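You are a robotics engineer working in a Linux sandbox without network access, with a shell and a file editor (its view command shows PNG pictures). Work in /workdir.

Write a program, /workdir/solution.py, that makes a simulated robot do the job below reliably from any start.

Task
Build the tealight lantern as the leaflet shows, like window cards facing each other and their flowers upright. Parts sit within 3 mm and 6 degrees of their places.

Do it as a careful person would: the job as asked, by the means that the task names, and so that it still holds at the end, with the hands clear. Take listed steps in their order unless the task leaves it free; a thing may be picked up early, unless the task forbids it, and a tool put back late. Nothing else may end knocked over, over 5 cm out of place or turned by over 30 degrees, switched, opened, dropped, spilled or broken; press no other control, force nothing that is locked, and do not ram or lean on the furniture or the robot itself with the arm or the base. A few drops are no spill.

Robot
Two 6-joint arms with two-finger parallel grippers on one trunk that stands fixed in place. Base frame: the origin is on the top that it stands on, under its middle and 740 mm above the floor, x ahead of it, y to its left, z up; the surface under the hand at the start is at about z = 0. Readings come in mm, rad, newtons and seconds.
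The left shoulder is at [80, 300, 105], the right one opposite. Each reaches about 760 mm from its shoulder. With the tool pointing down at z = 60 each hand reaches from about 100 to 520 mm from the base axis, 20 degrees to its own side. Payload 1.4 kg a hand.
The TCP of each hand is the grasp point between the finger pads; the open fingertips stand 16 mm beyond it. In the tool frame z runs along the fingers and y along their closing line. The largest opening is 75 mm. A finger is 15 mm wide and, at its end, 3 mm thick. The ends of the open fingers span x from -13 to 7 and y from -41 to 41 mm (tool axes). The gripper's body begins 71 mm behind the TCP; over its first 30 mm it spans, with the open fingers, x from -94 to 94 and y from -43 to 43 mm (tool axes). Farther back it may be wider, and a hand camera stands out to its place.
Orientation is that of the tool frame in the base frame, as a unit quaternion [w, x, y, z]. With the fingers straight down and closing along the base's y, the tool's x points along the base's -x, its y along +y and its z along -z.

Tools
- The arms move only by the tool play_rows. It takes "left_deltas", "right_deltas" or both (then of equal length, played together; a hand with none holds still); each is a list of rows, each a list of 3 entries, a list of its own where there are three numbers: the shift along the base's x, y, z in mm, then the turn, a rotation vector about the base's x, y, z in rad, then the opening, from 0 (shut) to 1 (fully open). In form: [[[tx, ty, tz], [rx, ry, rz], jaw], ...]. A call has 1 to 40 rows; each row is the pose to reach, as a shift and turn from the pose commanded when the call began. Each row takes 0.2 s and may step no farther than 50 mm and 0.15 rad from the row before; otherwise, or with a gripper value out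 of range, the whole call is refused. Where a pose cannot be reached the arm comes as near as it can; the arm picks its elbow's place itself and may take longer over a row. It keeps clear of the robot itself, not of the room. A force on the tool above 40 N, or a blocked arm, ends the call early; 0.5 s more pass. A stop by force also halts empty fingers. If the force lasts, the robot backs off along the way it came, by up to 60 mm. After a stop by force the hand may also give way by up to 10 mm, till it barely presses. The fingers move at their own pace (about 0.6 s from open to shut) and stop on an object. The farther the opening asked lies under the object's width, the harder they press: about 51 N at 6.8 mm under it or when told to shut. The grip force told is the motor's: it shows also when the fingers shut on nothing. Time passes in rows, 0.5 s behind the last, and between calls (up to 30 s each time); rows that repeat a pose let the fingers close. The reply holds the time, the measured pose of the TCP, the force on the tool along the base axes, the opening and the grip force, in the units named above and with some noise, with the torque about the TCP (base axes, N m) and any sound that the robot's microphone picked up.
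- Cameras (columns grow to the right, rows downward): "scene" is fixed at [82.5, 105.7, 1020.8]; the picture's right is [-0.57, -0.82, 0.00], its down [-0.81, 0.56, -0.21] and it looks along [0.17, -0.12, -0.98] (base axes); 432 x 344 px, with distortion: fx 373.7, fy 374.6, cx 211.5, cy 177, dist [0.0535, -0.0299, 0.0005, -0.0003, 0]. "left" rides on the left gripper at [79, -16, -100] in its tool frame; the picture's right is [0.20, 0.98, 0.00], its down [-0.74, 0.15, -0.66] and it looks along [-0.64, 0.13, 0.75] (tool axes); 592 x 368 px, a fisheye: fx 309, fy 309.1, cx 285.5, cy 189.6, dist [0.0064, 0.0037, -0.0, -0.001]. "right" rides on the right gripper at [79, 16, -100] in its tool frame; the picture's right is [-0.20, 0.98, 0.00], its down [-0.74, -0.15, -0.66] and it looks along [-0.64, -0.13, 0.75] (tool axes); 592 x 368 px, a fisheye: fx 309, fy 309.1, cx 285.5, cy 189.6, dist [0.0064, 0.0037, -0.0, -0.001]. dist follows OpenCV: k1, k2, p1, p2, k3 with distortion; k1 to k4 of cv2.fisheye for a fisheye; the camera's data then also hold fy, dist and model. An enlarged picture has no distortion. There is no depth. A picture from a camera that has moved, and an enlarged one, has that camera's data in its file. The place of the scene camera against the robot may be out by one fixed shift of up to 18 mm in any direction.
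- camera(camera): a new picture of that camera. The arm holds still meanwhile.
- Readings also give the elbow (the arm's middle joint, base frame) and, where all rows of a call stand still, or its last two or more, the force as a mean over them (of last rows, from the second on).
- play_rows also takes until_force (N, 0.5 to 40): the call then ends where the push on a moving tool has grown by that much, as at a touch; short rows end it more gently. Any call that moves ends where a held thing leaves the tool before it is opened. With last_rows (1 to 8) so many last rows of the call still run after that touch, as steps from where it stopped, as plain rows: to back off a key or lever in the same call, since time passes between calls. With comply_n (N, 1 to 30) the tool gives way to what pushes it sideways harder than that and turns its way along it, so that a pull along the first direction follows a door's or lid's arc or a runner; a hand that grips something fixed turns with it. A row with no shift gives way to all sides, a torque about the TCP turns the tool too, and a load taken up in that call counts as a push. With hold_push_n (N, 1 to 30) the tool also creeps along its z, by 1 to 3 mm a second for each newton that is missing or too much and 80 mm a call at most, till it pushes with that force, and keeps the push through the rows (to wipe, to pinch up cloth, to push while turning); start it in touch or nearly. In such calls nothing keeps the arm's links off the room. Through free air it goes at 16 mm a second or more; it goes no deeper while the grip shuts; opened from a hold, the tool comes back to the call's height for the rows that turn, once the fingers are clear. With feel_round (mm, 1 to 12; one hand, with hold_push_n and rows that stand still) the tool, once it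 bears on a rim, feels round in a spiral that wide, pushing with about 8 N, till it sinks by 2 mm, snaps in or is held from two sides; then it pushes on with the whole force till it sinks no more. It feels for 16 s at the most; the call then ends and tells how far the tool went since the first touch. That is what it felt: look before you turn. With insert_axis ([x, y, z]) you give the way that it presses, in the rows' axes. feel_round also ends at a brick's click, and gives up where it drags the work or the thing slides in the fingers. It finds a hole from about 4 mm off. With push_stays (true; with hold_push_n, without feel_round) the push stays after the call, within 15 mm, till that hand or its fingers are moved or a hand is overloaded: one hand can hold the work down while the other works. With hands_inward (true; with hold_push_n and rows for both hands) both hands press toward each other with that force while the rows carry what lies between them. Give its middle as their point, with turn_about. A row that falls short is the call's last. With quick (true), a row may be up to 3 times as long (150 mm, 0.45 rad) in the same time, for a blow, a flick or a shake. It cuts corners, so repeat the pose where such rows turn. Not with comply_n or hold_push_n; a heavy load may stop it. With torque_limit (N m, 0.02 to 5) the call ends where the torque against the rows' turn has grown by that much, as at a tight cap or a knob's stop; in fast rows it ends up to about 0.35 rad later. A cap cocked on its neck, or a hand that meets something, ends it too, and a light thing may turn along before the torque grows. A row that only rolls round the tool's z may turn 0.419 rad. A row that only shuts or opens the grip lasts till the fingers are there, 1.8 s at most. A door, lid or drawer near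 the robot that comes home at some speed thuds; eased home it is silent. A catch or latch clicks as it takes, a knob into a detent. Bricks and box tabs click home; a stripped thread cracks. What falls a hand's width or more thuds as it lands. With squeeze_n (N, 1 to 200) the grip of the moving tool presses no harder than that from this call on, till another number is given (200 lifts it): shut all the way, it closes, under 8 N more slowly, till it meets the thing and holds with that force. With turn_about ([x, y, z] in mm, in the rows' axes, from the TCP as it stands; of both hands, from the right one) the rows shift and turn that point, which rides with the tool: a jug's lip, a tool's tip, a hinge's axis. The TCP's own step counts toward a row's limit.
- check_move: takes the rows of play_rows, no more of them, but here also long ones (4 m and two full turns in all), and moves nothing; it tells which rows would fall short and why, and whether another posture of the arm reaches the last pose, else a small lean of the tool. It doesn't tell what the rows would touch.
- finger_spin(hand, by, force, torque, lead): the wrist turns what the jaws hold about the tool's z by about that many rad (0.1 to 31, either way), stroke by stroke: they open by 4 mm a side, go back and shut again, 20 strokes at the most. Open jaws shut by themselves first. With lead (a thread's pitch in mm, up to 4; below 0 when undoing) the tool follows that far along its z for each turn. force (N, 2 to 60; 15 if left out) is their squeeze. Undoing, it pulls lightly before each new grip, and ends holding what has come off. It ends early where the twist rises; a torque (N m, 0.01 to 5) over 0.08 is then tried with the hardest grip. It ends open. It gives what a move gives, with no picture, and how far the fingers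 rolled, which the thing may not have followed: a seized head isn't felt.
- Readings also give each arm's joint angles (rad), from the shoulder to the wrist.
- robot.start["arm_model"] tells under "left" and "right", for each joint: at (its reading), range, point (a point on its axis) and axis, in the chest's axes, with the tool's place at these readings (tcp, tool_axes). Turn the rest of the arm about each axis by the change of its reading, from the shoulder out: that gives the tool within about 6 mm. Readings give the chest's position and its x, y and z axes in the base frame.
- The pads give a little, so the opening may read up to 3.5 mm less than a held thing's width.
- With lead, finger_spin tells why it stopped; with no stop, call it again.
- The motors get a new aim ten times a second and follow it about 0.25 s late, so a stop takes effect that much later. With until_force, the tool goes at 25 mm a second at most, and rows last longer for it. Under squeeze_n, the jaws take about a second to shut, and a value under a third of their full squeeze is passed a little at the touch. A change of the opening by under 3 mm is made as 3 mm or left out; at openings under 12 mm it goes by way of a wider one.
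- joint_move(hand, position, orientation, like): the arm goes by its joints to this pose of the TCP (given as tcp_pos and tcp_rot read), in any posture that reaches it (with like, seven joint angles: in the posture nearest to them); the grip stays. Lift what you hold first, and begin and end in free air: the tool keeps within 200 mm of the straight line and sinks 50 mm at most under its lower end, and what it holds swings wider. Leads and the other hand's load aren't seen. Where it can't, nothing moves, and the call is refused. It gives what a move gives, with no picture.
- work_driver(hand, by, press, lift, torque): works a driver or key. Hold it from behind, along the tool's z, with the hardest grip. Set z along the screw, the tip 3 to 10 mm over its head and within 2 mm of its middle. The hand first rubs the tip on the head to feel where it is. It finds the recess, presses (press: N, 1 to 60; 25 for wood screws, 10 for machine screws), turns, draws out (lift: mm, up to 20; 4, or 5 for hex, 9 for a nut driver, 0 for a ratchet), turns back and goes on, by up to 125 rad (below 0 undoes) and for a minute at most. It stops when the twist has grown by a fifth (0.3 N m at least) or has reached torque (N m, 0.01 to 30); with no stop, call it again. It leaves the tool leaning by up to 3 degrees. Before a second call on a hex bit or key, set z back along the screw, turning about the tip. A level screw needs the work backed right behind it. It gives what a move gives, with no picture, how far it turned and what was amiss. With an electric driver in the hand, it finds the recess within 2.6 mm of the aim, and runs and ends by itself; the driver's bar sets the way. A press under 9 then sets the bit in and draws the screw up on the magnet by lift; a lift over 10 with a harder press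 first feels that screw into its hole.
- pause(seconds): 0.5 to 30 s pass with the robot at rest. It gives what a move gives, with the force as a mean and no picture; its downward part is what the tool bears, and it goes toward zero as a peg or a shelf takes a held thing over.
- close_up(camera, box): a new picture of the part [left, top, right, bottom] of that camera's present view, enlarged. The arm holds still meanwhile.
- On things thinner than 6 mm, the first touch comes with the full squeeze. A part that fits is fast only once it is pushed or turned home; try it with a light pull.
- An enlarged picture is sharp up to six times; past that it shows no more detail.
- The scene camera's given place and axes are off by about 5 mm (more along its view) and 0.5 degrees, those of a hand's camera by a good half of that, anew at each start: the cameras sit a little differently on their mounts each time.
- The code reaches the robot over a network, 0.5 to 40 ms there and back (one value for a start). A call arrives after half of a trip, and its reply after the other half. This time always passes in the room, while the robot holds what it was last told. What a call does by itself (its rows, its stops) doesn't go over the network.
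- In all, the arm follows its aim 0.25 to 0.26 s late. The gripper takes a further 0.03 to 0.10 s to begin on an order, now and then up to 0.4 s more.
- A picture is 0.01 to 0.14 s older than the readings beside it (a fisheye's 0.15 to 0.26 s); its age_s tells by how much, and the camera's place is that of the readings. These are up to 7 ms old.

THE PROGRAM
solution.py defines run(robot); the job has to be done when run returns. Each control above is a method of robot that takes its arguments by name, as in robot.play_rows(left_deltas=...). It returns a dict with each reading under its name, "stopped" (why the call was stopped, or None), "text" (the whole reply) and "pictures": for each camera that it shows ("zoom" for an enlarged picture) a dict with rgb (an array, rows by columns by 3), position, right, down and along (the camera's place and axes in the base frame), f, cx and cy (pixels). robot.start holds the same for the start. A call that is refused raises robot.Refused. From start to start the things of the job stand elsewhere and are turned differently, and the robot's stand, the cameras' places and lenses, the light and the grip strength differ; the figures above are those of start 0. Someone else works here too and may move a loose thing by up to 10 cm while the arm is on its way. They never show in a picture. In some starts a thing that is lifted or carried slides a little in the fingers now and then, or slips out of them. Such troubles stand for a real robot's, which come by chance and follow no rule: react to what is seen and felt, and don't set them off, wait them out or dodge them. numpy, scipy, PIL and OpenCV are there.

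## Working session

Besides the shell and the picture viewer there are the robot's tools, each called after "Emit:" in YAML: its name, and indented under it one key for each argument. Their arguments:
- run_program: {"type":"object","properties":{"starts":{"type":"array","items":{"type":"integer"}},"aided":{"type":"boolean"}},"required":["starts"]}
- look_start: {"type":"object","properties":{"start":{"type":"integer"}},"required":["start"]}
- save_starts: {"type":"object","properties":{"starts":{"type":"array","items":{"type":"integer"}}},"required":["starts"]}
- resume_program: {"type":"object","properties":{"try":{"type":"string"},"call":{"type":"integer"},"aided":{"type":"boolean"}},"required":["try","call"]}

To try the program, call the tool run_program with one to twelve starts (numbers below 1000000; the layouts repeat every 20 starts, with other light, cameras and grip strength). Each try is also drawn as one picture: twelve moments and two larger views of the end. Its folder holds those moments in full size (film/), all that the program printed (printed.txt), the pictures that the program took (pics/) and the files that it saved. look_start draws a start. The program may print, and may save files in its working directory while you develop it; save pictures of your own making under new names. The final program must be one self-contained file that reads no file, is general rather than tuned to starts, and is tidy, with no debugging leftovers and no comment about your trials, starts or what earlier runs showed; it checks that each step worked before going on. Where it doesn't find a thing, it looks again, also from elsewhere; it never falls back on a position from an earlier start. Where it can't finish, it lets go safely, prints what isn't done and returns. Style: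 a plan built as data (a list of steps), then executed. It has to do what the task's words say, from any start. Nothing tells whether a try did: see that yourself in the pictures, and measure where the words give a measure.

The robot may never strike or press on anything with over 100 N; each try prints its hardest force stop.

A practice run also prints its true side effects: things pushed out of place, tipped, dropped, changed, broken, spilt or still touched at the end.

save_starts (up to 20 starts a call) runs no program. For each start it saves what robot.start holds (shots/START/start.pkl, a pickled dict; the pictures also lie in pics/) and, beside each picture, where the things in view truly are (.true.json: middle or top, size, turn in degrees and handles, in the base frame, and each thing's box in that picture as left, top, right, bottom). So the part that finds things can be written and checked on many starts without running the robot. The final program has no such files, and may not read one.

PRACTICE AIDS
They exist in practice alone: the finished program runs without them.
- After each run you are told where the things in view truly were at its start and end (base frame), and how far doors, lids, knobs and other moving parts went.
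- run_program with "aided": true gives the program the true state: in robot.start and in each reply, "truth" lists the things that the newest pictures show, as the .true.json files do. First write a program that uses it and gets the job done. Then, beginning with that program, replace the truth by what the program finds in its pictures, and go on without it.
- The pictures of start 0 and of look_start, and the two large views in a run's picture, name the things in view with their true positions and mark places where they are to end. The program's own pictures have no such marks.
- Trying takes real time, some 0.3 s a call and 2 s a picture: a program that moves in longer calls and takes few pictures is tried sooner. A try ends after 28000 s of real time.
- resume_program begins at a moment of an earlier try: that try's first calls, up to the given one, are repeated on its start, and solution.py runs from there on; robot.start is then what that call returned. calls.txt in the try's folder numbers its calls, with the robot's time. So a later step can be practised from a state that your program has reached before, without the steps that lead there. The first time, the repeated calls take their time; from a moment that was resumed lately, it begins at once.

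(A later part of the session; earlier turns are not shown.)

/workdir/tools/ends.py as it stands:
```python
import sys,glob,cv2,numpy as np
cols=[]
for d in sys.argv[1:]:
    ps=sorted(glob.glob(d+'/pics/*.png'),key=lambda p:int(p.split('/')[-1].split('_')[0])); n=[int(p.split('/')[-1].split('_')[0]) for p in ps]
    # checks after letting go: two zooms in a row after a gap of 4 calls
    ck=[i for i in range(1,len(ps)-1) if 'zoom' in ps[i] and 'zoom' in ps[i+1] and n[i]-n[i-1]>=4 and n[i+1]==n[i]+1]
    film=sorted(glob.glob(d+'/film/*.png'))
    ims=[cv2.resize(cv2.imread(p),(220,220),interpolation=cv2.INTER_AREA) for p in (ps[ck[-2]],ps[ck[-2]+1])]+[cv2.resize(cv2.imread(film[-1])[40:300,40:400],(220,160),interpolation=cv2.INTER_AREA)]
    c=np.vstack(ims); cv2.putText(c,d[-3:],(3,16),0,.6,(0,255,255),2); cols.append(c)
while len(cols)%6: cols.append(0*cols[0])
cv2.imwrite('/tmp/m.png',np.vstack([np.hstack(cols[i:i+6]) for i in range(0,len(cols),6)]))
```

View /tmp/m.png

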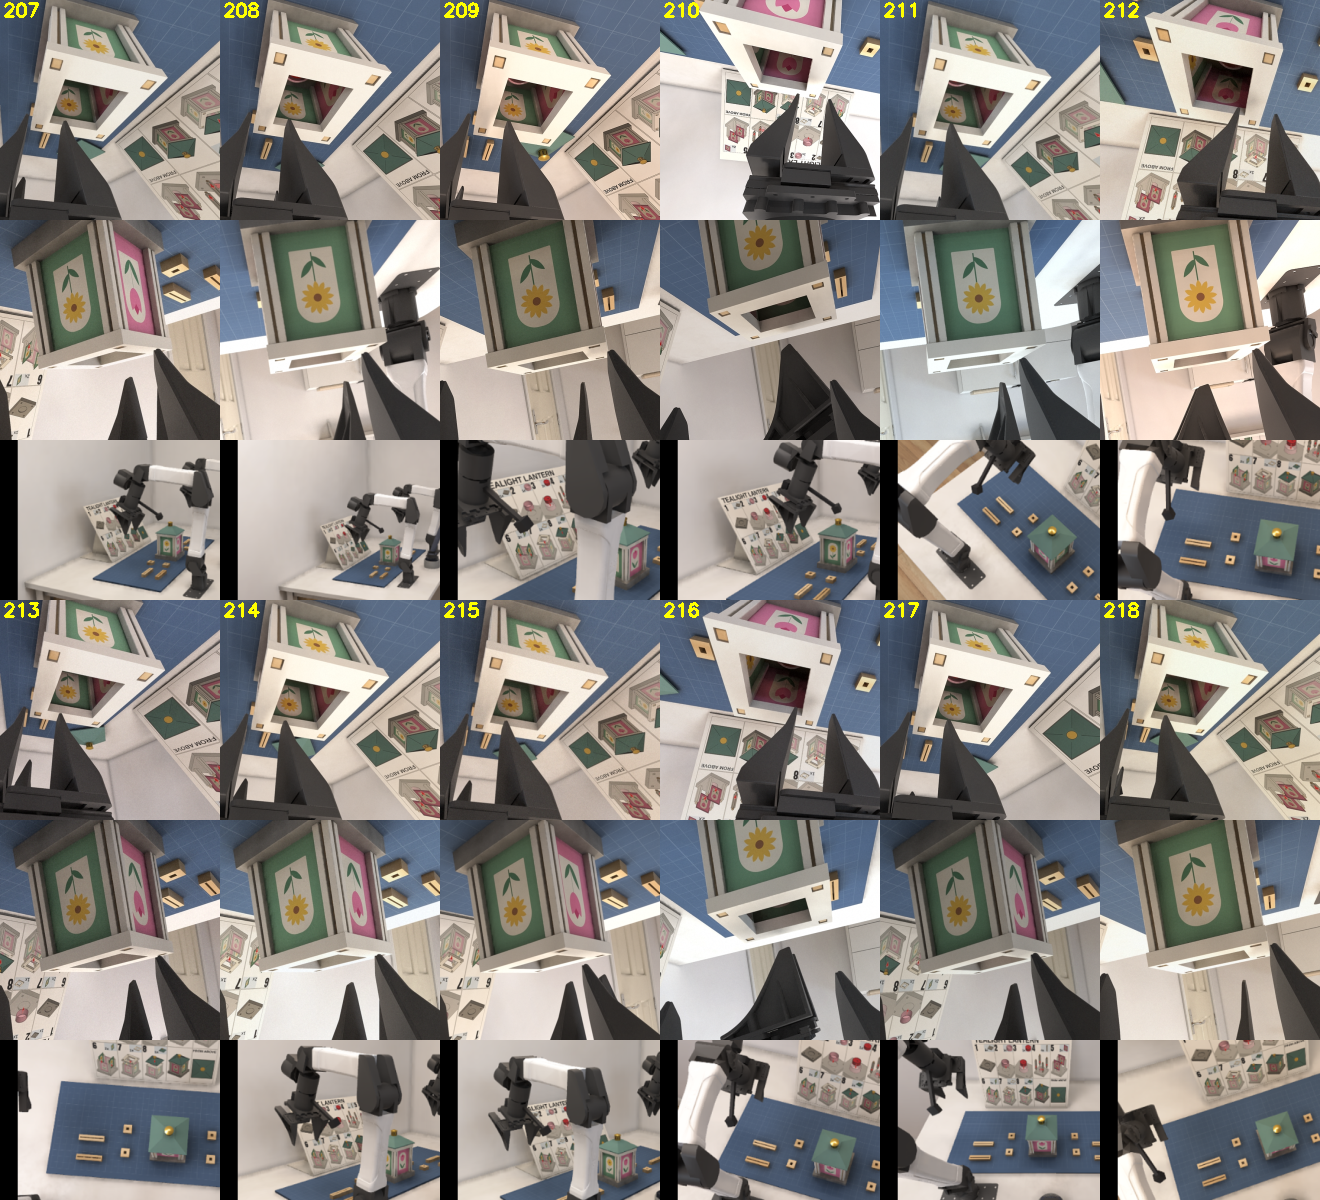

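Emit:
run_program:
  starts: [5019,5020,5021,5022,5023,5024,5025,5026,77707,77708,431211,900017]

```text
start 5019: the program ran to its end; ended at 707 s after 447 calls; force stops 0; side effects: none; picture: runs/022_start5019/film.png
truly, at the start (base frame, mm): lantern base middle [310.0, -66.0, 18.0], turned -90.0 degrees; frosted holder middle [464.0, 25.0, 21.0], turned -84.0 degrees; cherry tealight middle [481.0, -77.0, 17.0], turned -116.0 degrees; grooved post middle [270.0, 74.0, 70.0], turned -90.0 degrees; grooved post middle [350.0, 74.0, 70.0], turned -90.0 degrees; grooved post middle [270.0, -206.0, 70.0], turned -90.0 degrees; grooved post middle [350.0, -206.0, 70.0], turned -90.0 degrees; tulip window card middle [246.0, 189.0, 57.0], turned -90.0 degrees; tulip window card middle [246.0, -321.0, 57.0], turned -90.0 degrees; daisy window card middle [311.0, 189.0, 57.0], turned -90.0 degrees; daisy window card middle [311.0, -321.0, 57.0], turned -90.0 degrees; square frame middle [404.0, 256.0, 15.0], turned 176.0 degrees; lantern roof middle [440.0, -380.0, 39.0], turned -45.0 degrees; blue project board middle [345.0, -66.0, 11.0], turned -90.0 degrees; leaflet middle [636.0, -98.0, 133.0], turned -89.0 degrees
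truly, at the end (base frame, mm): lantern base middle [310.0, -66.0, 18.0], turned -90.0 degrees; grooved post middle [268.0, -23.0, 76.0], turned -90.0 degrees; grooved post middle [352.0, -24.0, 76.0], turned -90.0 degrees; grooved post middle [268.0, -108.0, 76.0], turned -90.0 degrees; grooved post middle [352.0, -108.0, 76.0], turned -89.0 degrees; tulip window card middle [268.0, -66.0, 75.0], turned 89.0 degrees; daisy window card middle [309.0, -23.0, 75.0], turned 180.0 degrees; daisy window card middle [309.0, -108.0, 75.0], turned 0.0 degrees; square frame middle [310.0, -66.0, 130.0], turned -180.0 degrees; lantern roof middle [309.0, -66.0, 159.0], turned 0.0 degrees; blue project board middle [345.0, -66.0, 11.0], turned -90.0 degrees; leaflet middle [636.0, -98.0, 133.0], turned -89.0 degrees
holder: 1.3 mm from its place on the base
tealight: 2.8 mm from its place on the holder
tealight: 1.2 mm from its place on the base
post: 0.3 mm from its place on the base
post: 0.4 mm from its place on the base
post: 0.4 mm from its place on the base
post: 0.5 mm from its place on the base
tulip card: 1.0 mm from its place on the base
tulip card: 0.9 mm from its place on the base
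daisy card: 0.5 mm from its place on the base
daisy card: 1.4 mm from its place on the base
frame: 0.9 mm from its place on the base
roof: 0.9 mm from its place on the frame
The lantern is built.

start 5020: the program ran to its end; ended at 709 s after 426 calls; force stops 0; side effects: none; picture: runs/022_start5020/film.png
truly, at the start (base frame, mm): lantern base middle [260.0, -57.0, 18.0], turned -91.0 degrees; frosted holder middle [384.0, -153.0, 21.0], turned 116.0 degrees; cherry tealight middle [409.0, -75.0, 17.0], turned 95.0 degrees; grooved post middle [221.0, 83.0, 70.0], turned -91.0 degrees; grooved post middle [301.0, 82.0, 70.0], turned -91.0 degrees; grooved post middle [218.0, -197.0, 70.0], turned -91.0 degrees; grooved post middle [298.0, -198.0, 70.0], turned -91.0 degrees; tulip window card middle [198.0, 199.0, 57.0], turned -91.0 degrees; tulip window card middle [192.0, -311.0, 57.0], turned -91.0 degrees; daisy window card middle [263.0, 198.0, 57.0], turned -91.0 degrees; daisy window card middle [257.0, -312.0, 57.0], turned -91.0 degrees; square frame middle [393.0, 189.0, 15.0], turned 68.0 degrees; lantern roof middle [384.0, -315.0, 39.0], turned -75.0 degrees; blue project board middle [295.0, -57.0, 11.0], turned -91.0 degrees; leaflet middle [584.0, -50.0, 133.0], turned -90.0 degrees
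truly, at the end (base frame, mm): lantern base middle [260.0, -57.0, 18.0], turned -91.0 degrees; grooved post middle [218.0, -15.0, 76.0], turned -90.0 degrees; grooved post middle [302.0, -15.0, 76.0], turned 179.0 degrees; grooved post middle [217.0, -99.0, 76.0], turned 0.0 degrees; grooved post middle [301.0, -100.0, 76.0], turned -89.0 degrees; tulip window card middle [217.0, -57.0, 75.0], turned -91.0 degrees; daisy window card middle [260.0, -15.0, 75.0], turned -1.0 degrees; daisy window card middle [258.0, -100.0, 75.0], turned -1.0 degrees; square frame middle [260.0, -57.0, 130.0], turned 89.0 degrees; lantern roof middle [260.0, -57.0, 159.0], turned 0.0 degrees; blue project board middle [295.0, -57.0, 11.0], turned -91.0 degrees; leaflet middle [584.0, -50.0, 133.0], turned -90.0 degrees
holder: 1.1 mm from its place on the base
tealight: 1.2 mm from its place on the holder
tealight: 0.9 mm from its place on the base
post: 0.7 mm from its place on the base
post: 0.4 mm from its place on the base
post: 1.6 mm from its place on the base
post: 0.6 mm from its place on the base
tulip card: 1.2 mm from its place on the base
tulip card: 1.1 mm from its place on the base
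daisy card: 2.3 mm from its place on the base
daisy card: 0.5 mm from its place on the base
frame: 0.3 mm from its place on the base
roof: 0.8 mm from its place on the frame
The lantern is built.

start 5021: the program ran to its end; ended at 774 s after 505 calls; force stops 0; side effects: none; picture: runs/022_start5021/film.png
truly, at the start (base frame, mm): lantern base middle [315.0, 76.0, 18.0], turned -90.0 degrees; frosted holder middle [434.0, 201.0, 21.0], turned -126.0 degrees; cherry tealight middle [481.0, -28.0, 17.0], turned -32.0 degrees; grooved post middle [275.0, 216.0, 70.0], turned -90.0 degrees; grooved post middle [355.0, 216.0, 70.0], turned -90.0 degrees; grooved post middle [275.0, -64.0, 70.0], turned -90.0 degrees; grooved post middle [355.0, -64.0, 70.0], turned -90.0 degrees; tulip window card middle [250.0, 331.0, 57.0], turned -90.0 degrees; tulip window card middle [250.0, -179.0, 57.0], turned -90.0 degrees; daisy window card middle [315.0, 331.0, 57.0], turned -90.0 degrees; daisy window card middle [315.0, -179.0, 57.0], turned -90.0 degrees; square frame middle [432.0, 358.0, 15.0], turned -117.0 degrees; lantern roof middle [431.0, -221.0, 39.0], turned 5.0 degrees; blue project board middle [350.0, 76.0, 11.0], turned -90.0 degrees; leaflet middle [634.0, 50.0, 133.0], turned -90.0 degrees
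truly, at the end (base frame, mm): lantern base middle [315.0, 76.0, 18.0], turned -90.0 degrees; grooved post middle [273.0, 118.0, 76.0], turned -90.0 degrees; grooved post middle [357.0, 118.0, 76.0], turned -90.0 degrees; grooved post middle [273.0, 34.0, 76.0], turned -88.0 degrees; grooved post middle [357.0, 34.0, 76.0], turned -2.0 degrees; tulip window card middle [357.0, 76.0, 75.0], turned 90.0 degrees; tulip window card middle [272.0, 76.0, 75.0], turned -90.0 degrees; daisy window card middle [315.0, 119.0, 75.0], turned -180.0 degrees; daisy window card middle [315.0, 34.0, 75.0], turned 0.0 degrees; square frame middle [315.0, 76.0, 130.0], turned 180.0 degrees; lantern roof middle [315.0, 76.0, 159.0], turned 90.0 degrees; blue project board middle [350.0, 76.0, 11.0], turned -90.0 degrees; leaflet middle [634.0, 50.0, 133.0], turned -90.0 degrees
holder: 1.4 mm from its place on the base
tealight: 0.1 mm from its place on the holder
tealight: 1.2 mm from its place on the base
post: 1.0 mm from its place on the base
post: 0.3 mm from its place on the base
post: 0.4 mm from its place on the base
post: 0.5 mm from its place on the base
Trying again: the tulip card does not go home.
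tulip card: 0.6 mm from its place on the base
tulip card: 1.2 mm from its place on the base
daisy card: 0.8 mm from its place on the base
daisy card: 1.3 mm from its place on the base
frame: 0.3 mm from its place on the base
roof: 0.3 mm from its place on the frame
The lantern is built.

start 5022: the program ran to its end; ended at 748 s after 470 calls; force stops 0; side effects: none; picture: runs/022_start5022/film.png
truly, at the start (base frame, mm): lantern base middle [326.0, -50.0, 18.0], turned -90.0 degrees; frosted holder middle [470.0, -22.0, 21.0], turned 165.0 degrees; cherry tealight middle [489.0, 71.0, 17.0], turned 40.0 degrees; grooved post middle [286.0, 90.0, 70.0], turned -90.0 degrees; grooved post middle [366.0, 90.0, 70.0], turned -90.0 degrees; grooved post middle [286.0, -190.0, 70.0], turned -90.0 degrees; grooved post middle [366.0, -190.0, 70.0], turned -90.0 degrees; tulip window card middle [262.0, 205.0, 57.0], turned -90.0 degrees; tulip window card middle [262.0, -305.0, 57.0], turned -90.0 degrees; daisy window card middle [327.0, 205.0, 57.0], turned -90.0 degrees; daisy window card middle [327.0, -305.0, 57.0], turned -90.0 degrees; square frame middle [428.0, 201.0, 15.0], turned -79.0 degrees; lantern roof middle [456.0, -275.0, 39.0], turned -90.0 degrees; blue project board middle [361.0, -50.0, 11.0], turned -90.0 degrees; leaflet middle [634.0, -50.0, 133.0], turned -90.0 degrees
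truly, at the end (base frame, mm): lantern base middle [326.0, -50.0, 18.0], turned -90.0 degrees; grooved post middle [284.0, -8.0, 76.0], turned 180.0 degrees; grooved post middle [368.0, -8.0, 76.0], turned -90.0 degrees; grooved post middle [284.0, -92.0, 76.0], turned -90.0 degrees; grooved post middle [368.0, -92.0, 76.0], turned -90.0 degrees; tulip window card middle [284.0, -51.0, 75.0], turned 89.0 degrees; daisy window card middle [325.0, -8.0, 75.0], turned 0.0 degrees; daisy window card middle [325.0, -92.0, 75.0], turned 0.0 degrees; square frame middle [325.0, -50.0, 130.0], turned -90.0 degrees; lantern roof middle [325.0, -50.0, 159.0], turned -90.0 degrees; blue project board middle [361.0, -50.0, 11.0], turned -90.0 degrees; leaflet middle [634.0, -50.0, 133.0], turned -90.0 degrees
holder: 1.0 mm from its place on the base
tealight: 2.0 mm from its place on the holder
tealight: 1.7 mm from its place on the base
post: 0.3 mm from its place on the base
post: 0.5 mm from its place on the base
post: 1.0 mm from its place on the base
post: 0.6 mm from its place on the base
tulip card: 0.9 mm from its place on the base
tulip card: 1.6 mm from its place on the base
daisy card: 0.7 mm from its place on the base
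daisy card: 0.5 mm from its place on the base
frame: 0.9 mm from its place on the base
roof: 0.6 mm from its place on the frame
The lantern is built.

start 5023: the program ran to its end; ended at 703 s after 431 calls; force stops 0; side effects: none; picture: runs/022_start5023/film.png
truly, at the start (base frame, mm): lantern base middle [270.0, 75.0, 18.0], turned -90.0 degrees; frosted holder middle [392.0, 27.0, 21.0], turned 157.0 degrees; cherry tealight middle [381.0, -57.0, 17.0], turned 2.0 degrees; grooved post middle [231.0, 215.0, 70.0], turned -90.0 degrees; grooved post middle [311.0, 214.0, 70.0], turned -90.0 degrees; grooved post middle [228.0, -65.0, 70.0], turned -90.0 degrees; grooved post middle [308.0, -66.0, 70.0], turned -90.0 degrees; tulip window card middle [207.0, 330.0, 57.0], turned -90.0 degrees; tulip window card middle [203.0, -180.0, 57.0], turned -90.0 degrees; daisy window card middle [272.0, 330.0, 57.0], turned -90.0 degrees; daisy window card middle [268.0, -180.0, 57.0], turned -90.0 degrees; square frame middle [353.0, 297.0, 15.0], turned 9.0 degrees; lantern roof middle [388.0, -233.0, 39.0], turned 59.0 degrees; blue project board middle [305.0, 74.0, 11.0], turned -90.0 degrees; leaflet middle [584.0, 50.0, 133.0], turned -90.0 degrees; green project board middle [199.0, 50.0, -151.0], turned -90.0 degrees
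truly, at the end (base frame, mm): lantern base middle [270.0, 75.0, 18.0], turned -90.0 degrees; grooved post middle [228.0, 118.0, 76.0], turned 180.0 degrees; grooved post middle [312.0, 117.0, 76.0], turned -90.0 degrees; grooved post middle [227.0, 33.0, 76.0], turned -90.0 degrees; tulip window card middle [227.0, 75.0, 75.0], turned -91.0 degrees; daisy window card middle [269.0, 117.0, 75.0], turned 179.0 degrees; square frame middle [270.0, 75.0, 130.0], turned -1.0 degrees; lantern roof middle [270.0, 75.0, 159.0], turned 89.0 degrees; blue project board middle [305.0, 74.0, 11.0], turned -90.0 degrees; leaflet middle [584.0, 50.0, 133.0], turned -90.0 degrees
holder: 1.2 mm from its place on the base
tealight: 1.9 mm from its place on the holder
tealight: 1.3 mm from its place on the base
post: 1.3 mm from its place on the base
post: 0.6 mm from its place on the base
post: 1.7 mm from its place on the base
post: 0.5 mm from its place on the base
tulip card: 0.8 mm from its place on the base
tulip card: 0.7 mm from its place on the base
daisy card: 0.6 mm from its place on the base
daisy card: 1.0 mm from its place on the base
frame: 0.6 mm from its place on the base
roof: 1.1 mm from its place on the frame
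The lantern is built.

start 5024: the program ran to its end; ended at 672 s after 422 calls; force stops 0; side effects: none; picture: runs/022_start5024/film.png
truly, at the start (base frame, mm): lantern base middle [261.0, 39.0, 18.0], turned -90.0 degrees; frosted holder middle [404.0, 121.0, 21.0], turned 66.0 degrees; cherry tealight middle [380.0, 3.0, 17.0], turned 150.0 degrees; grooved post middle [222.0, 179.0, 70.0], turned -90.0 degrees; grooved post middle [302.0, 178.0, 70.0], turned -90.0 degrees; grooved post middle [220.0, -101.0, 70.0], turned -90.0 degrees; grooved post middle [300.0, -102.0, 70.0], turned -90.0 degrees; tulip window card middle [198.0, 294.0, 57.0], turned -90.0 degrees; tulip window card middle [196.0, -216.0, 57.0], turned -90.0 degrees; daisy window card middle [263.0, 294.0, 57.0], turned -90.0 degrees; daisy window card middle [261.0, -216.0, 57.0], turned -90.0 degrees; square frame middle [380.0, 281.0, 15.0], turned 47.0 degrees; lantern roof middle [370.0, -253.0, 39.0], turned 40.0 degrees; leaflet middle [579.0, 130.0, 133.0], turned -90.0 degrees; blue project board middle [296.0, 38.0, 11.0], turned -90.0 degrees
truly, at the end (base frame, mm): lantern base middle [261.0, 39.0, 18.0], turned -90.0 degrees; grooved post middle [219.0, 81.0, 76.0], turned 180.0 degrees; grooved post middle [303.0, 81.0, 76.0], turned -91.0 degrees; grooved post middle [219.0, -3.0, 76.0], turned -90.0 degrees; grooved post middle [303.0, -4.0, 76.0], turned 0.0 degrees; tulip window card middle [219.0, 39.0, 75.0], turned -91.0 degrees; daisy window card middle [261.0, 81.0, 75.0], turned 0.0 degrees; square frame middle [261.0, 39.0, 130.0], turned 0.0 degrees; lantern roof middle [262.0, 39.0, 159.0], turned 90.0 degrees; leaflet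 middle [579.0, 130.0, 133.0], turned -90.0 degrees; blue project board middle [296.0, 38.0, 11.0], turned -90.0 degrees
holder: 1.5 mm from its place on the base
tealight: 1.1 mm from its place on the holder
tealight: 1.0 mm from its place on the base
post: 1.6 mm from its place on the base
post: 0.4 mm from its place on the base
post: 0.4 mm from its place on the base
post: 0.5 mm from its place on the base
tulip card: 0.8 mm from its place on the base
tulip card: 1.0 mm from its place on the base
daisy card: 0.7 mm from its place on the base
daisy card: 1.7 mm from its place on the base
frame: 0.5 mm from its place on the base
roof: 2.2 mm from its place on the frame
The lantern is built.

start 5025: the program ran to its end; ended at 722 s after 452 calls; force stops 0; side effects: none; picture: runs/022_start5025/film.png
truly, at the start (base frame, mm): lantern base middle [315.0, -58.0, 18.0], turned -89.0 degrees; frosted holder middle [415.0, 69.0, 21.0], turned -111.0 degrees; cherry tealight middle [462.0, -169.0, 17.0], turned 160.0 degrees; grooved post middle [274.0, 82.0, 70.0], turned -89.0 degrees; grooved post middle [354.0, 83.0, 70.0], turned -89.0 degrees; grooved post middle [277.0, -198.0, 70.0], turned -89.0 degrees; grooved post middle [357.0, -197.0, 70.0], turned -89.0 degrees; tulip window card middle [248.0, 197.0, 57.0], turned -89.0 degrees; tulip window card middle [254.0, -313.0, 57.0], turned -89.0 degrees; daisy window card middle [313.0, 197.0, 57.0], turned -89.0 degrees; daisy window card middle [319.0, -313.0, 57.0], turned -89.0 degrees; square frame middle [429.0, 259.0, 15.0], turned -152.0 degrees; lantern roof middle [442.0, -343.0, 39.0], turned -21.0 degrees; blue project board middle [350.0, -57.0, 11.0], turned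 -89.0 degrees; leaflet middle [634.0, 0.0, 133.0], turned -90.0 degrees
truly, at the end (base frame, mm): lantern base middle [315.0, -58.0, 18.0], turned -89.0 degrees; grooved post middle [272.0, -16.0, 76.0], turned -89.0 degrees; grooved post middle [357.0, -15.0, 76.0], turned -90.0 degrees; grooved post middle [273.0, -100.0, 76.0], turned -89.0 degrees; grooved post middle [358.0, -99.0, 76.0], turned -89.0 degrees; tulip window card middle [273.0, -59.0, 75.0], turned 90.0 degrees; daisy window card middle [315.0, -16.0, 75.0], turned 1.0 degrees; daisy window card middle [316.0, -100.0, 75.0], turned 0.0 degrees; square frame middle [315.0, -58.0, 130.0], turned -179.0 degrees; lantern roof middle [314.0, -58.0, 159.0], turned 0.0 degrees; blue project board middle [350.0, -57.0, 11.0], turned -89.0 degrees
holder: 1.4 mm from its place on the base
tealight: 1.2 mm from its place on the holder
tealight: 0.9 mm from its place on the base
post: 0.6 mm from its place on the base
post: 0.4 mm from its place on the base
post: 1.5 mm from its place on the base
post: 0.6 mm from its place on the base
tulip card: 2.4 mm from its place on the base
tulip card: 1.4 mm from its place on the base
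daisy card: 1.4 mm from its place on the base
daisy card: 0.9 mm from its place on the base
frame: 0.6 mm from its place on the base
roof: 0.6 mm from its place on the frame
The lantern is built.

start 5026: the program ran to its end; ended at 696 s after 427 calls; force stops 0; side effects: none; picture: runs/022_start5026/film.png
truly, at the start (base frame, mm): lantern base middle [316.0, 54.0, 18.0], turned -91.0 degrees; frosted holder middle [482.0, 137.0, 21.0], turned 77.0 degrees; cherry tealight middle [345.0, 147.0, 17.0], turned 80.0 degrees; grooved post middle [278.0, 195.0, 70.0], turned -91.0 degrees; grooved post middle [358.0, 193.0, 70.0], turned -91.0 degrees; grooved post middle [273.0, -85.0, 70.0], turned -91.0 degrees; grooved post middle [353.0, -87.0, 70.0], turned -91.0 degrees; tulip window card middle [256.0, 310.0, 57.0], turned -91.0 degrees; tulip window card middle [247.0, -200.0, 57.0], turned -91.0 degrees; daisy window card middle [321.0, 309.0, 57.0], turned -91.0 degrees; daisy window card middle [312.0, -201.0, 57.0], turned -91.0 degrees; square frame middle [431.0, 370.0, 15.0], turned -107.0 degrees; lantern roof middle [437.0, -279.0, 39.0], turned -178.0 degrees; blue project board middle [351.0, 53.0, 11.0], turned -91.0 degrees; leaflet middle [633.0, 101.0, 133.0], turned -89.0 degrees
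truly, at the end (base frame, mm): lantern base middle [316.0, 54.0, 18.0], turned -91.0 degrees; grooved post middle [274.0, 97.0, 76.0], turned -91.0 degrees; grooved post middle [358.0, 95.0, 76.0], turned -91.0 degrees; grooved post middle [273.0, 12.0, 76.0], turned -91.0 degrees; grooved post middle [357.0, 11.0, 76.0], turned -1.0 degrees; tulip window card middle [357.0, 53.0, 75.0], turned 89.0 degrees; tulip window card middle [274.0, 54.0, 75.0], turned -92.0 degrees; daisy window card middle [316.0, 96.0, 75.0], turned 179.0 degrees; daisy window card middle [315.0, 12.0, 75.0], turned 179.0 degrees; square frame middle [315.0, 54.0, 130.0], turned 179.0 degrees; lantern roof middle [314.0, 54.0, 159.0], turned -91.0 degrees; blue project board middle [351.0, 53.0, 11.0], turned -91.0 degrees; leaflet middle [633.0, 101.0, 133.0], turned -89.0 degrees
holder: 0.8 mm from its place on the base
tealight: 1.7 mm from its place on the holder
tealight: 1.6 mm from its place on the base
post: 0.2 mm from its place on the base
post: 0.7 mm from its place on the base
post: 0.5 mm from its place on the base
post: 0.5 mm from its place on the base
tulip card: 0.7 mm from its place on the base
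tulip card: 1.1 mm from its place on the base
daisy card: 2.4 mm from its place on the base
daisy card: 0.9 mm from its place on the base
frame: 1.0 mm from its place on the base
roof: 0.8 mm from its place on the frame
The lantern is built.

start 77707: the program ran to its end; ended at 686 s after 438 calls; force stops 0; side effects: none; picture: runs/022_start77707/film.png
truly, at the start (base frame, mm): lantern base middle [314.0, 21.0, 18.0], turned -89.0 degrees; frosted holder middle [427.0, 0.0, 21.0], turned 94.0 degrees; cherry tealight middle [370.0, 219.0, 17.0], turned 165.0 degrees; grooved post middle [272.0, 160.0, 70.0], turned -89.0 degrees; grooved post middle [352.0, 162.0, 70.0], turned -89.0 degrees; grooved post middle [276.0, -120.0, 70.0], turned -89.0 degrees; grooved post middle [356.0, -118.0, 70.0], turned -89.0 degrees; tulip window card middle [245.0, 275.0, 57.0], turned -89.0 degrees; tulip window card middle [254.0, -235.0, 57.0], turned -89.0 degrees; daisy window card middle [310.0, 276.0, 57.0], turned -89.0 degrees; daisy window card middle [319.0, -234.0, 57.0], turned -89.0 degrees; square frame middle [489.0, 325.0, 15.0], turned -60.0 degrees; lantern roof middle [450.0, -275.0, 39.0], turned -113.0 degrees; blue project board middle [349.0, 22.0, 11.0], turned -89.0 degrees; leaflet middle [634.0, 0.0, 133.0], turned -90.0 degrees
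truly, at the end (base frame, mm): lantern base middle [314.0, 21.0, 18.0], turned -89.0 degrees; grooved post middle [271.0, 62.0, 76.0], turned -179.0 degrees; grooved post middle [355.0, 64.0, 76.0], turned -87.0 degrees; grooved post middle [272.0, -22.0, 76.0], turned 1.0 degrees; grooved post middle [356.0, -20.0, 76.0], turned -89.0 degrees; tulip window card middle [272.0, 20.0, 75.0], turned -90.0 degrees; daisy window card middle [313.0, 62.0, 75.0], turned 1.0 degrees; daisy window card middle [314.0, -22.0, 75.0], turned -179.0 degrees; square frame middle [314.0, 21.0, 130.0], turned -89.0 degrees; lantern roof middle [314.0, 21.0, 159.0], turned -89.0 degrees; blue project board middle [349.0, 22.0, 11.0], turned -89.0 degrees
holder: 1.4 mm from its place on the base
tealight: 3.1 mm from its place on the holder
tealight: 1.5 mm from its place on the base
post: 1.2 mm from its place on the base
post: 0.8 mm from its place on the base
post: 0.4 mm from its place on the base
post: 1.7 mm from its place on the base
tulip card: 0.3 mm from its place on the base
tulip card: 0.8 mm from its place on the base
daisy card: 0.6 mm from its place on the base
daisy card: 1.5 mm from its place on the base
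frame: 0.5 mm from its place on the base
roof: 0.9 mm from its place on the frame
The lantern is built.

start 77708: the program ran to its end; ended at 692 s after 444 calls; force stops 0; side effects: none; picture: runs/022_start77708/film.png
truly, at the start (base frame, mm): lantern base middle [264.0, 42.0, 18.0], turned -92.0 degrees; frosted holder middle [400.0, 151.0, 21.0], turned 163.0 degrees; cherry tealight middle [386.0, 79.0, 17.0], turned 167.0 degrees; grooved post middle [228.0, 184.0, 70.0], turned -92.0 degrees; grooved post middle [308.0, 181.0, 70.0], turned -92.0 degrees; grooved post middle [219.0, -96.0, 70.0], turned -92.0 degrees; grooved post middle [299.0, -99.0, 70.0], turned -92.0 degrees; tulip window card middle [208.0, 299.0, 57.0], turned -92.0 degrees; tulip window card middle [191.0, -210.0, 57.0], turned -92.0 degrees; daisy window card middle [273.0, 297.0, 57.0], turned -92.0 degrees; daisy window card middle [256.0, -213.0, 57.0], turned -92.0 degrees; square frame middle [401.0, 293.0, 15.0], turned -80.0 degrees; lantern roof middle [375.0, -280.0, 39.0], turned -117.0 degrees; blue project board middle [299.0, 41.0, 11.0], turned -92.0 degrees; leaflet middle [584.0, 50.0, 133.0], turned -90.0 degrees; black project board middle [479.0, 50.0, -216.0], turned -90.0 degrees
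truly, at the end (base frame, mm): lantern base middle [264.0, 42.0, 18.0], turned -92.0 degrees; grooved post middle [223.0, 86.0, 76.0], turned 178.0 degrees; grooved post middle [307.0, 83.0, 76.0], turned -92.0 degrees; grooved post middle [220.0, 2.0, 76.0], turned -93.0 degrees; grooved post middle [304.0, -1.0, 76.0], turned -2.0 degrees; daisy window card middle [265.0, 85.0, 75.0], turned -2.0 degrees; square frame middle [264.0, 42.0, 130.0], turned -92.0 degrees; lantern roof middle [264.0, 43.0, 159.0], turned -92.0 degrees; blue project board middle [299.0, 41.0, 11.0], turned -92.0 degrees; leaflet middle [584.0, 50.0, 133.0], turned -90.0 degrees
holder: 0.9 mm from its place on the base
tealight: 1.0 mm from its place on the holder
tealight: 1.9 mm from its place on the base
post: 0.4 mm from its place on the base
post: 0.5 mm from its place on the base
post: 0.5 mm from its place on the base
post: 0.5 mm from its place on the base
tulip card: 0.5 mm from its place on the base
tulip card: 1.2 mm from its place on the base
daisy card: 0.8 mm from its place on the base
daisy card: 0.4 mm from its place on the base
frame: 0.5 mm from its place on the base
roof: 0.5 mm from its place on the frame
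The lantern is built.

start 431211: the program ran to its end; ended at 754 s after 484 calls; force stops 0; side effects: none; picture: runs/022_start431211/film.png
truly, at the start (base frame, mm): lantern base middle [313.0, 100.0, 18.0], turned -92.0 degrees; frosted holder middle [467.0, -29.0, 21.0], turned -165.0 degrees; cherry tealight middle [462.0, 77.0, 17.0], turned -10.0 degrees; grooved post middle [277.0, 242.0, 70.0], turned -92.0 degrees; grooved post middle [357.0, 239.0, 70.0], turned -92.0 degrees; grooved post middle [269.0, -38.0, 70.0], turned -92.0 degrees; grooved post middle [349.0, -41.0, 70.0], turned -92.0 degrees; tulip window card middle [256.0, 357.0, 57.0], turned -92.0 degrees; tulip window card middle [241.0, -153.0, 57.0], turned -92.0 degrees; daisy window card middle [321.0, 355.0, 57.0], turned -92.0 degrees; daisy window card middle [306.0, -155.0, 57.0], turned -92.0 degrees; square frame middle [407.0, 336.0, 15.0], turned 109.0 degrees; lantern roof middle [424.0, -189.0, 39.0], turned -98.0 degrees; blue project board middle [348.0, 99.0, 11.0], turned -92.0 degrees; leaflet middle [635.0, 49.0, 133.0], turned -90.0 degrees
truly, at the end (base frame, mm): lantern base middle [313.0, 100.0, 18.0], turned -92.0 degrees; grooved post middle [272.0, 143.0, 76.0], turned -92.0 degrees; grooved post middle [356.0, 141.0, 76.0], turned -92.0 degrees; grooved post middle [270.0, 59.0, 76.0], turned -92.0 degrees; grooved post middle [354.0, 57.0, 76.0], turned -2.0 degrees; tulip window card middle [354.0, 99.0, 75.0], turned 88.0 degrees; tulip window card middle [271.0, 102.0, 75.0], turned -91.0 degrees; daisy window card middle [314.0, 142.0, 75.0], turned 178.0 degrees; daisy window card middle [312.0, 59.0, 75.0], turned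 -1.0 degrees; square frame middle [313.0, 101.0, 130.0], turned 88.0 degrees; lantern roof middle [313.0, 101.0, 159.0], turned -92.0 degrees; blue project board middle [348.0, 99.0, 11.0], turned -92.0 degrees; leaflet middle [635.0, 49.0, 133.0], turned -90.0 degrees
holder: 1.2 mm from its place on the base
tealight: 1.9 mm from its place on the holder
tealight: 1.0 mm from its place on the base
post: 0.3 mm from its place on the base
post: 0.3 mm from its place on the base
post: 0.3 mm from its place on the base
post: 0.5 mm from its place on the base
tulip card: 0.7 mm from its place on the base
tulip card: 0.5 mm from its place on the base
daisy card: 0.6 mm from its place on the base
daisy card: 0.3 mm from its place on the base
frame: 0.9 mm from its place on the base
roof: 0.8 mm from its place on the frame
The lantern is built.

start 900017: the program ran to its end; ended at 716 s after 447 calls; force stops 0; side effects: none; picture: runs/022_start900017/film.png
truly, at the start (base frame, mm): lantern base middle [261.0, 35.0, 18.0], turned -89.0 degrees; frosted holder middle [371.0, -148.0, 21.0], turned 36.0 degrees; cherry tealight middle [373.0, -26.0, 17.0], turned 129.0 degrees; grooved post middle [220.0, 174.0, 70.0], turned -89.0 degrees; grooved post middle [300.0, 175.0, 70.0], turned -89.0 degrees; grooved post middle [222.0, -106.0, 70.0], turned -89.0 degrees; grooved post middle [302.0, -105.0, 70.0], turned -89.0 degrees; tulip window card middle [194.0, 289.0, 57.0], turned -89.0 degrees; tulip window card middle [199.0, -221.0, 57.0], turned -89.0 degrees; daisy window card middle [259.0, 290.0, 57.0], turned -89.0 degrees; daisy window card middle [264.0, -220.0, 57.0], turned -89.0 degrees; square frame middle [382.0, 366.0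, 15.0], turned -37.0 degrees; lantern roof middle [425.0, -278.0, 39.0], turned -109.0 degrees; leaflet middle [577.0, 126.0, 133.0], turned -90.0 degrees; blue project board middle [296.0, 35.0, 11.0], turned -89.0 degrees
truly, at the end (base frame, mm): lantern base middle [261.0, 35.0, 18.0], turned -89.0 degrees; grooved post middle [218.0, 76.0, 76.0], turned -180.0 degrees; grooved post middle [303.0, 77.0, 76.0], turned -89.0 degrees; grooved post middle [219.0, -8.0, 76.0], turned -89.0 degrees; grooved post middle [303.0, -7.0, 76.0], turned 0.0 degrees; tulip window card middle [219.0, 34.0, 75.0], turned -90.0 degrees; daisy window card middle [260.0, 77.0, 75.0], turned 1.0 degrees; daisy window card middle [261.0, -7.0, 75.0], turned -179.0 degrees; square frame middle [261.0, 35.0, 130.0], turned -89.0 degrees; lantern roof middle [262.0, 36.0, 159.0], turned -89.0 degrees; leaflet middle [577.0, 126.0, 133.0], turned -90.0 degrees; blue project board middle [296.0, 35.0, 11.0], turned -89.0 degrees
holder: 0.9 mm from its place on the base
tealight: 2.2 mm from its place on the holder
tealight: 1.4 mm from its place on the base
post: 1.4 mm from its place on the base
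post: 0.6 mm from its place on the base
post: 1.6 mm from its place on the base
post: 1.4 mm from its place on the base
tulip card: 0.3 mm from its place on the base
tulip card: 1.2 mm from its place on the base
daisy card: 0.7 mm from its place on the base
daisy card: 2.6 mm from its place on the base
frame: 0.9 mm from its place on the base
roof: 0.9 mm from its place on the frame
The lantern is built.
```

```bash
cd /workdir && python3 tools/ends.py runs/022_start*; cmp solution.py tools/sol_021.py && cmp solution.py runs/022_start5019/solution.py && echo same; grep -nE 'say\(|Dev|open\(|pickle|truth|start [0-9]|TODO|debug|imwrite' solution.py; grep -hE 'Trying|Looking|While|Stopped|Not in' runs/02[12]_start*/printed.txt; for d in runs/02[12]_start*; do grep -c joint_move $d/calls.txt; done | tr '\n' ' '; grep -nE '^\s*#' solution.py | cut -c1-150; sed -n '/^Step = /,$p' solution.py
```

```text
same
Trying again: the daisy card does not come to lie over its place.
Trying again: the tulip card does not go home.
2 2 2 2 2 2 2 3 2 2 2 2 2 2 2 2 2 2 2 3 2 2 2 2 20:# ---------------------------------------------------------------- poses (4 x 4, mm)
90:# ---------------------------------------------------------------- kinematics
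142:# ---------------------------------------------------------------- shapes of the kit
144:# Rough colours of a surface that faces up and of one that faces sideways.
301:# Cross-sections of a finger in the tool's frame: z, back x, front x, inner y, outer y.
330:# ---------------------------------------------------------------- what is known, and how well
494:# ---------------------------------------------------------------- seeing
709:# ---------------------------------------------------------------- an arm
868:# ---------------------------------------------------------------- the things on the table, and looking at them
984:# ---------------------------------------------------------------- getting about
1119:# ---------------------------------------------------------------- finding the things
1288:# ---------------------------------------------------------------- picking a part up
1290:# How a part is held: its width, the opening beforehand, the points on it (each with the tool's heading) that come to lie
1291:# at the point pad of the tool, the leans to try, and how far the hand goes straight up from its old and its new place.
1425:# ---------------------------------------------------------------- putting a part in its place
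1444:# How a part goes in: the heights over its seat at which it has to find its way, each with the misses allowed there (x and y
1445:# in the seat's axes, yaw); its play in the seat; and the height of a rim that the fingers cannot pass.
1614:# ---------------------------------------------------------------- steps that check themselves
1718:# ---------------------------------------------------------------- the plan
Step = namedtuple("Step", "action part on place")
PLAN = [
    Step(fit_part, "holder", "base", flat_pose(0, 0, RECESS_FLOOR)),
    Step(fit_part, "tealight", "holder", flat_pose(0, 0, HOLDER_FLOOR)),
    Step(centre_part, "tealight", "base", flat_pose(0, 0, RECESS_FLOOR + HOLDER_FLOOR)),
    *[Step(fit_part, "post", "base", flat_pose(a * PITCH, b * PITCH, BASE_HEIGHT - TENON)) for a in (1, -1) for b in (1, -1)],
    *[Step(fit_part, "tulip card", "base", flat_pose(a * PITCH, 0, BASE_HEIGHT)) for a in (1, -1)],
    *[Step(fit_part, "daisy card", "base", flat_pose(0, b * PITCH, BASE_HEIGHT, math.pi / 2)) for b in (1, -1)],
    Step(fit_part, "frame", "base", flat_pose(0, 0, BASE_HEIGHT + POST_LENGTH - 2 * TENON)),
    Step(fit_part, "roof", "frame", flat_pose(0, 0, 5.5)),
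]


def seat_for(world, step):
    parent = world.named(step.on)[0]
    place = (parent.pose @ step.place)[:2, 3]
    posts = [post for post in world.named("post") if post.parent is parent and norm(post.pose[:2, 3] - place) < 1.5 * PITCH]
    return Seat(parent, step.place, posts)


def put_back(arm):
    """Put what a hand holds back where it was taken from."""
    world, part = arm.world, arm.held
    if part:
        trace(world, part, [part.home], put_in(world, arm, part.home))


def set_down(arm):
    """Lower what a hand holds till it meets whatever is under it, and let go."""
    if arm.held:
        path = [arm.tool.joints] + arm.line(shifted(arm.tool.pose, -Z * arm.held.pose[2, 3]))[1::2]
        gaps = clearance(arm, path, arm.opening, arm.load, obstacles(arm.world))
        with contextlib.suppress(Trouble):
            arm.follow(path[1:np.argmin(np.maximum(gaps, -1)) + 1], free=False)
        let_go(arm)


def back_off(world, *moves):
    """Make each of some moves with both arms, as far as it goes."""
    for move, arm in itertools.product(moves, world.arms):
        try:
            move(arm)
        except Exception as trouble:
            print(f"While backing off: {trouble}.")


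def carry_out(world, step):
    """Do a step, trying again after a setback, at last with a new grip. Gives the part and how far it is from its place."""
    seat = seat_for(world, step)
    for tries_left in range(5, -1, -1):
        try:
            part = step.action(world, step.part, seat)
            return part, norm(offset_from(part, seat)[:3])
        except Trouble as trouble:
            if isinstance(trouble, Lost) or not tries_left:
                raise
            print(f"Trying again: {trouble}.")
        back_off(world, *[put_back] * (tries_left == 2), rise_clear)


def run(robot):
    world, steps, distances = World(robot), list(PLAN), {}
    try:
        survey(world)
        while steps:
            part, distance = carry_out(world, steps[0])
            distances[part] = distance
            print(f"{part.name}: {distance:.1f} mm from its place on the {steps.pop(0).on}")
    except Exception as trouble:
        print(f"Stopped: {trouble}.")
    back_off(world, put_back, set_down, rise_clear, park)
    undone = [part.name for part, distance in distances.items() if distance > TOLERANCE]
    undone += [step.part for step in steps if step.action is fit_part]
    print(f"Not in place: {', '.join(undone)}." if undone else "The lantern is built.")
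```

View /tmp/m.png

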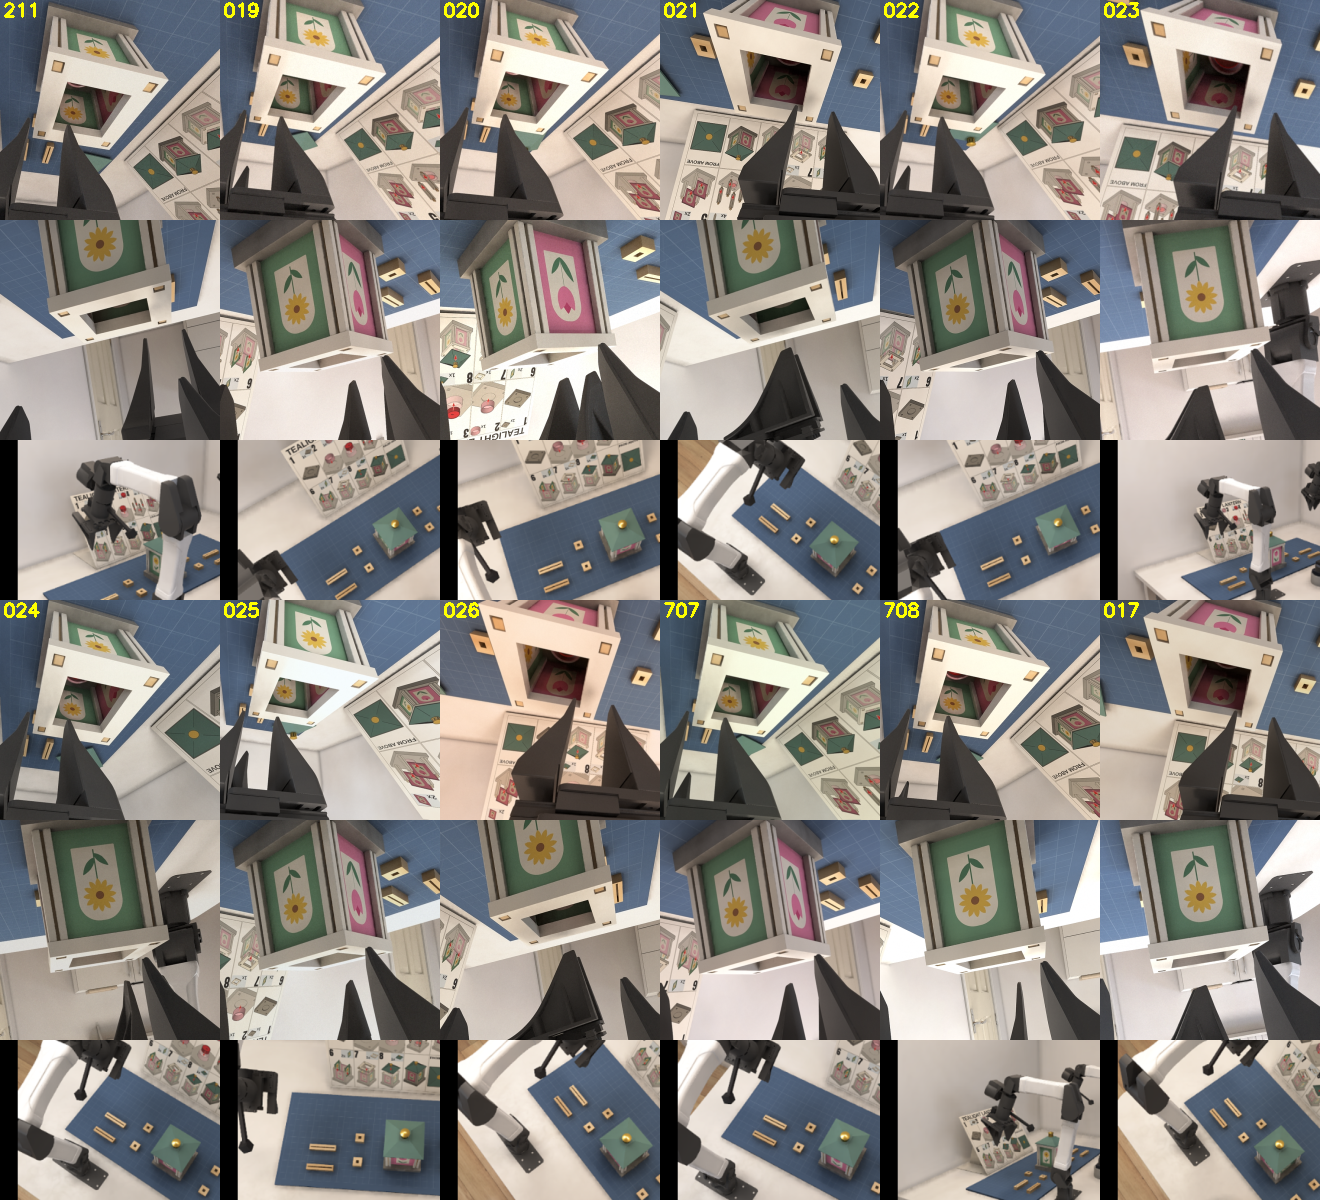

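```bash
cd /workdir && for d in runs/02[12]_start*; do if [ $(grep -c joint_move $d/calls.txt) -gt 2 ]; then echo $d; tail -n +4 $d/calls.txt | grep -B6 -A4 joint_move | awk '{printf "%s@%s:%s ", $1,$2,$4}'; echo; fi; done; grep -h 'tealight.*base' runs/02[12]_start*/printed.txt | sort | tail -1; grep -h '^holder' runs/02[12]_start*/printed.txt | sort | tail -1
```

```text
runs/021_start214
142@234.4:play_rows 143@237.8:play_rows 144@237.9:camera 145@242.5:play_rows 146@242.6:close_up 147@250.6:play_rows 148@251.4:joint_move 149@254.2:play_rows 150@254.2:camera 151@256.9:play_rows 152@256.9:close_up 
runs/022_start5025
141@236.8:play_rows 142@240.2:play_rows 143@240.2:camera 144@243.0:play_rows 145@243.0:close_up 146@251.8:play_rows 147@252.5:joint_move 148@257.1:play_rows 149@257.1:camera 150@259.8:play_rows 151@259.9:close_up 
tealight: 2.1 mm from its place on the base
holder: 1.7 mm from its place on the base
```

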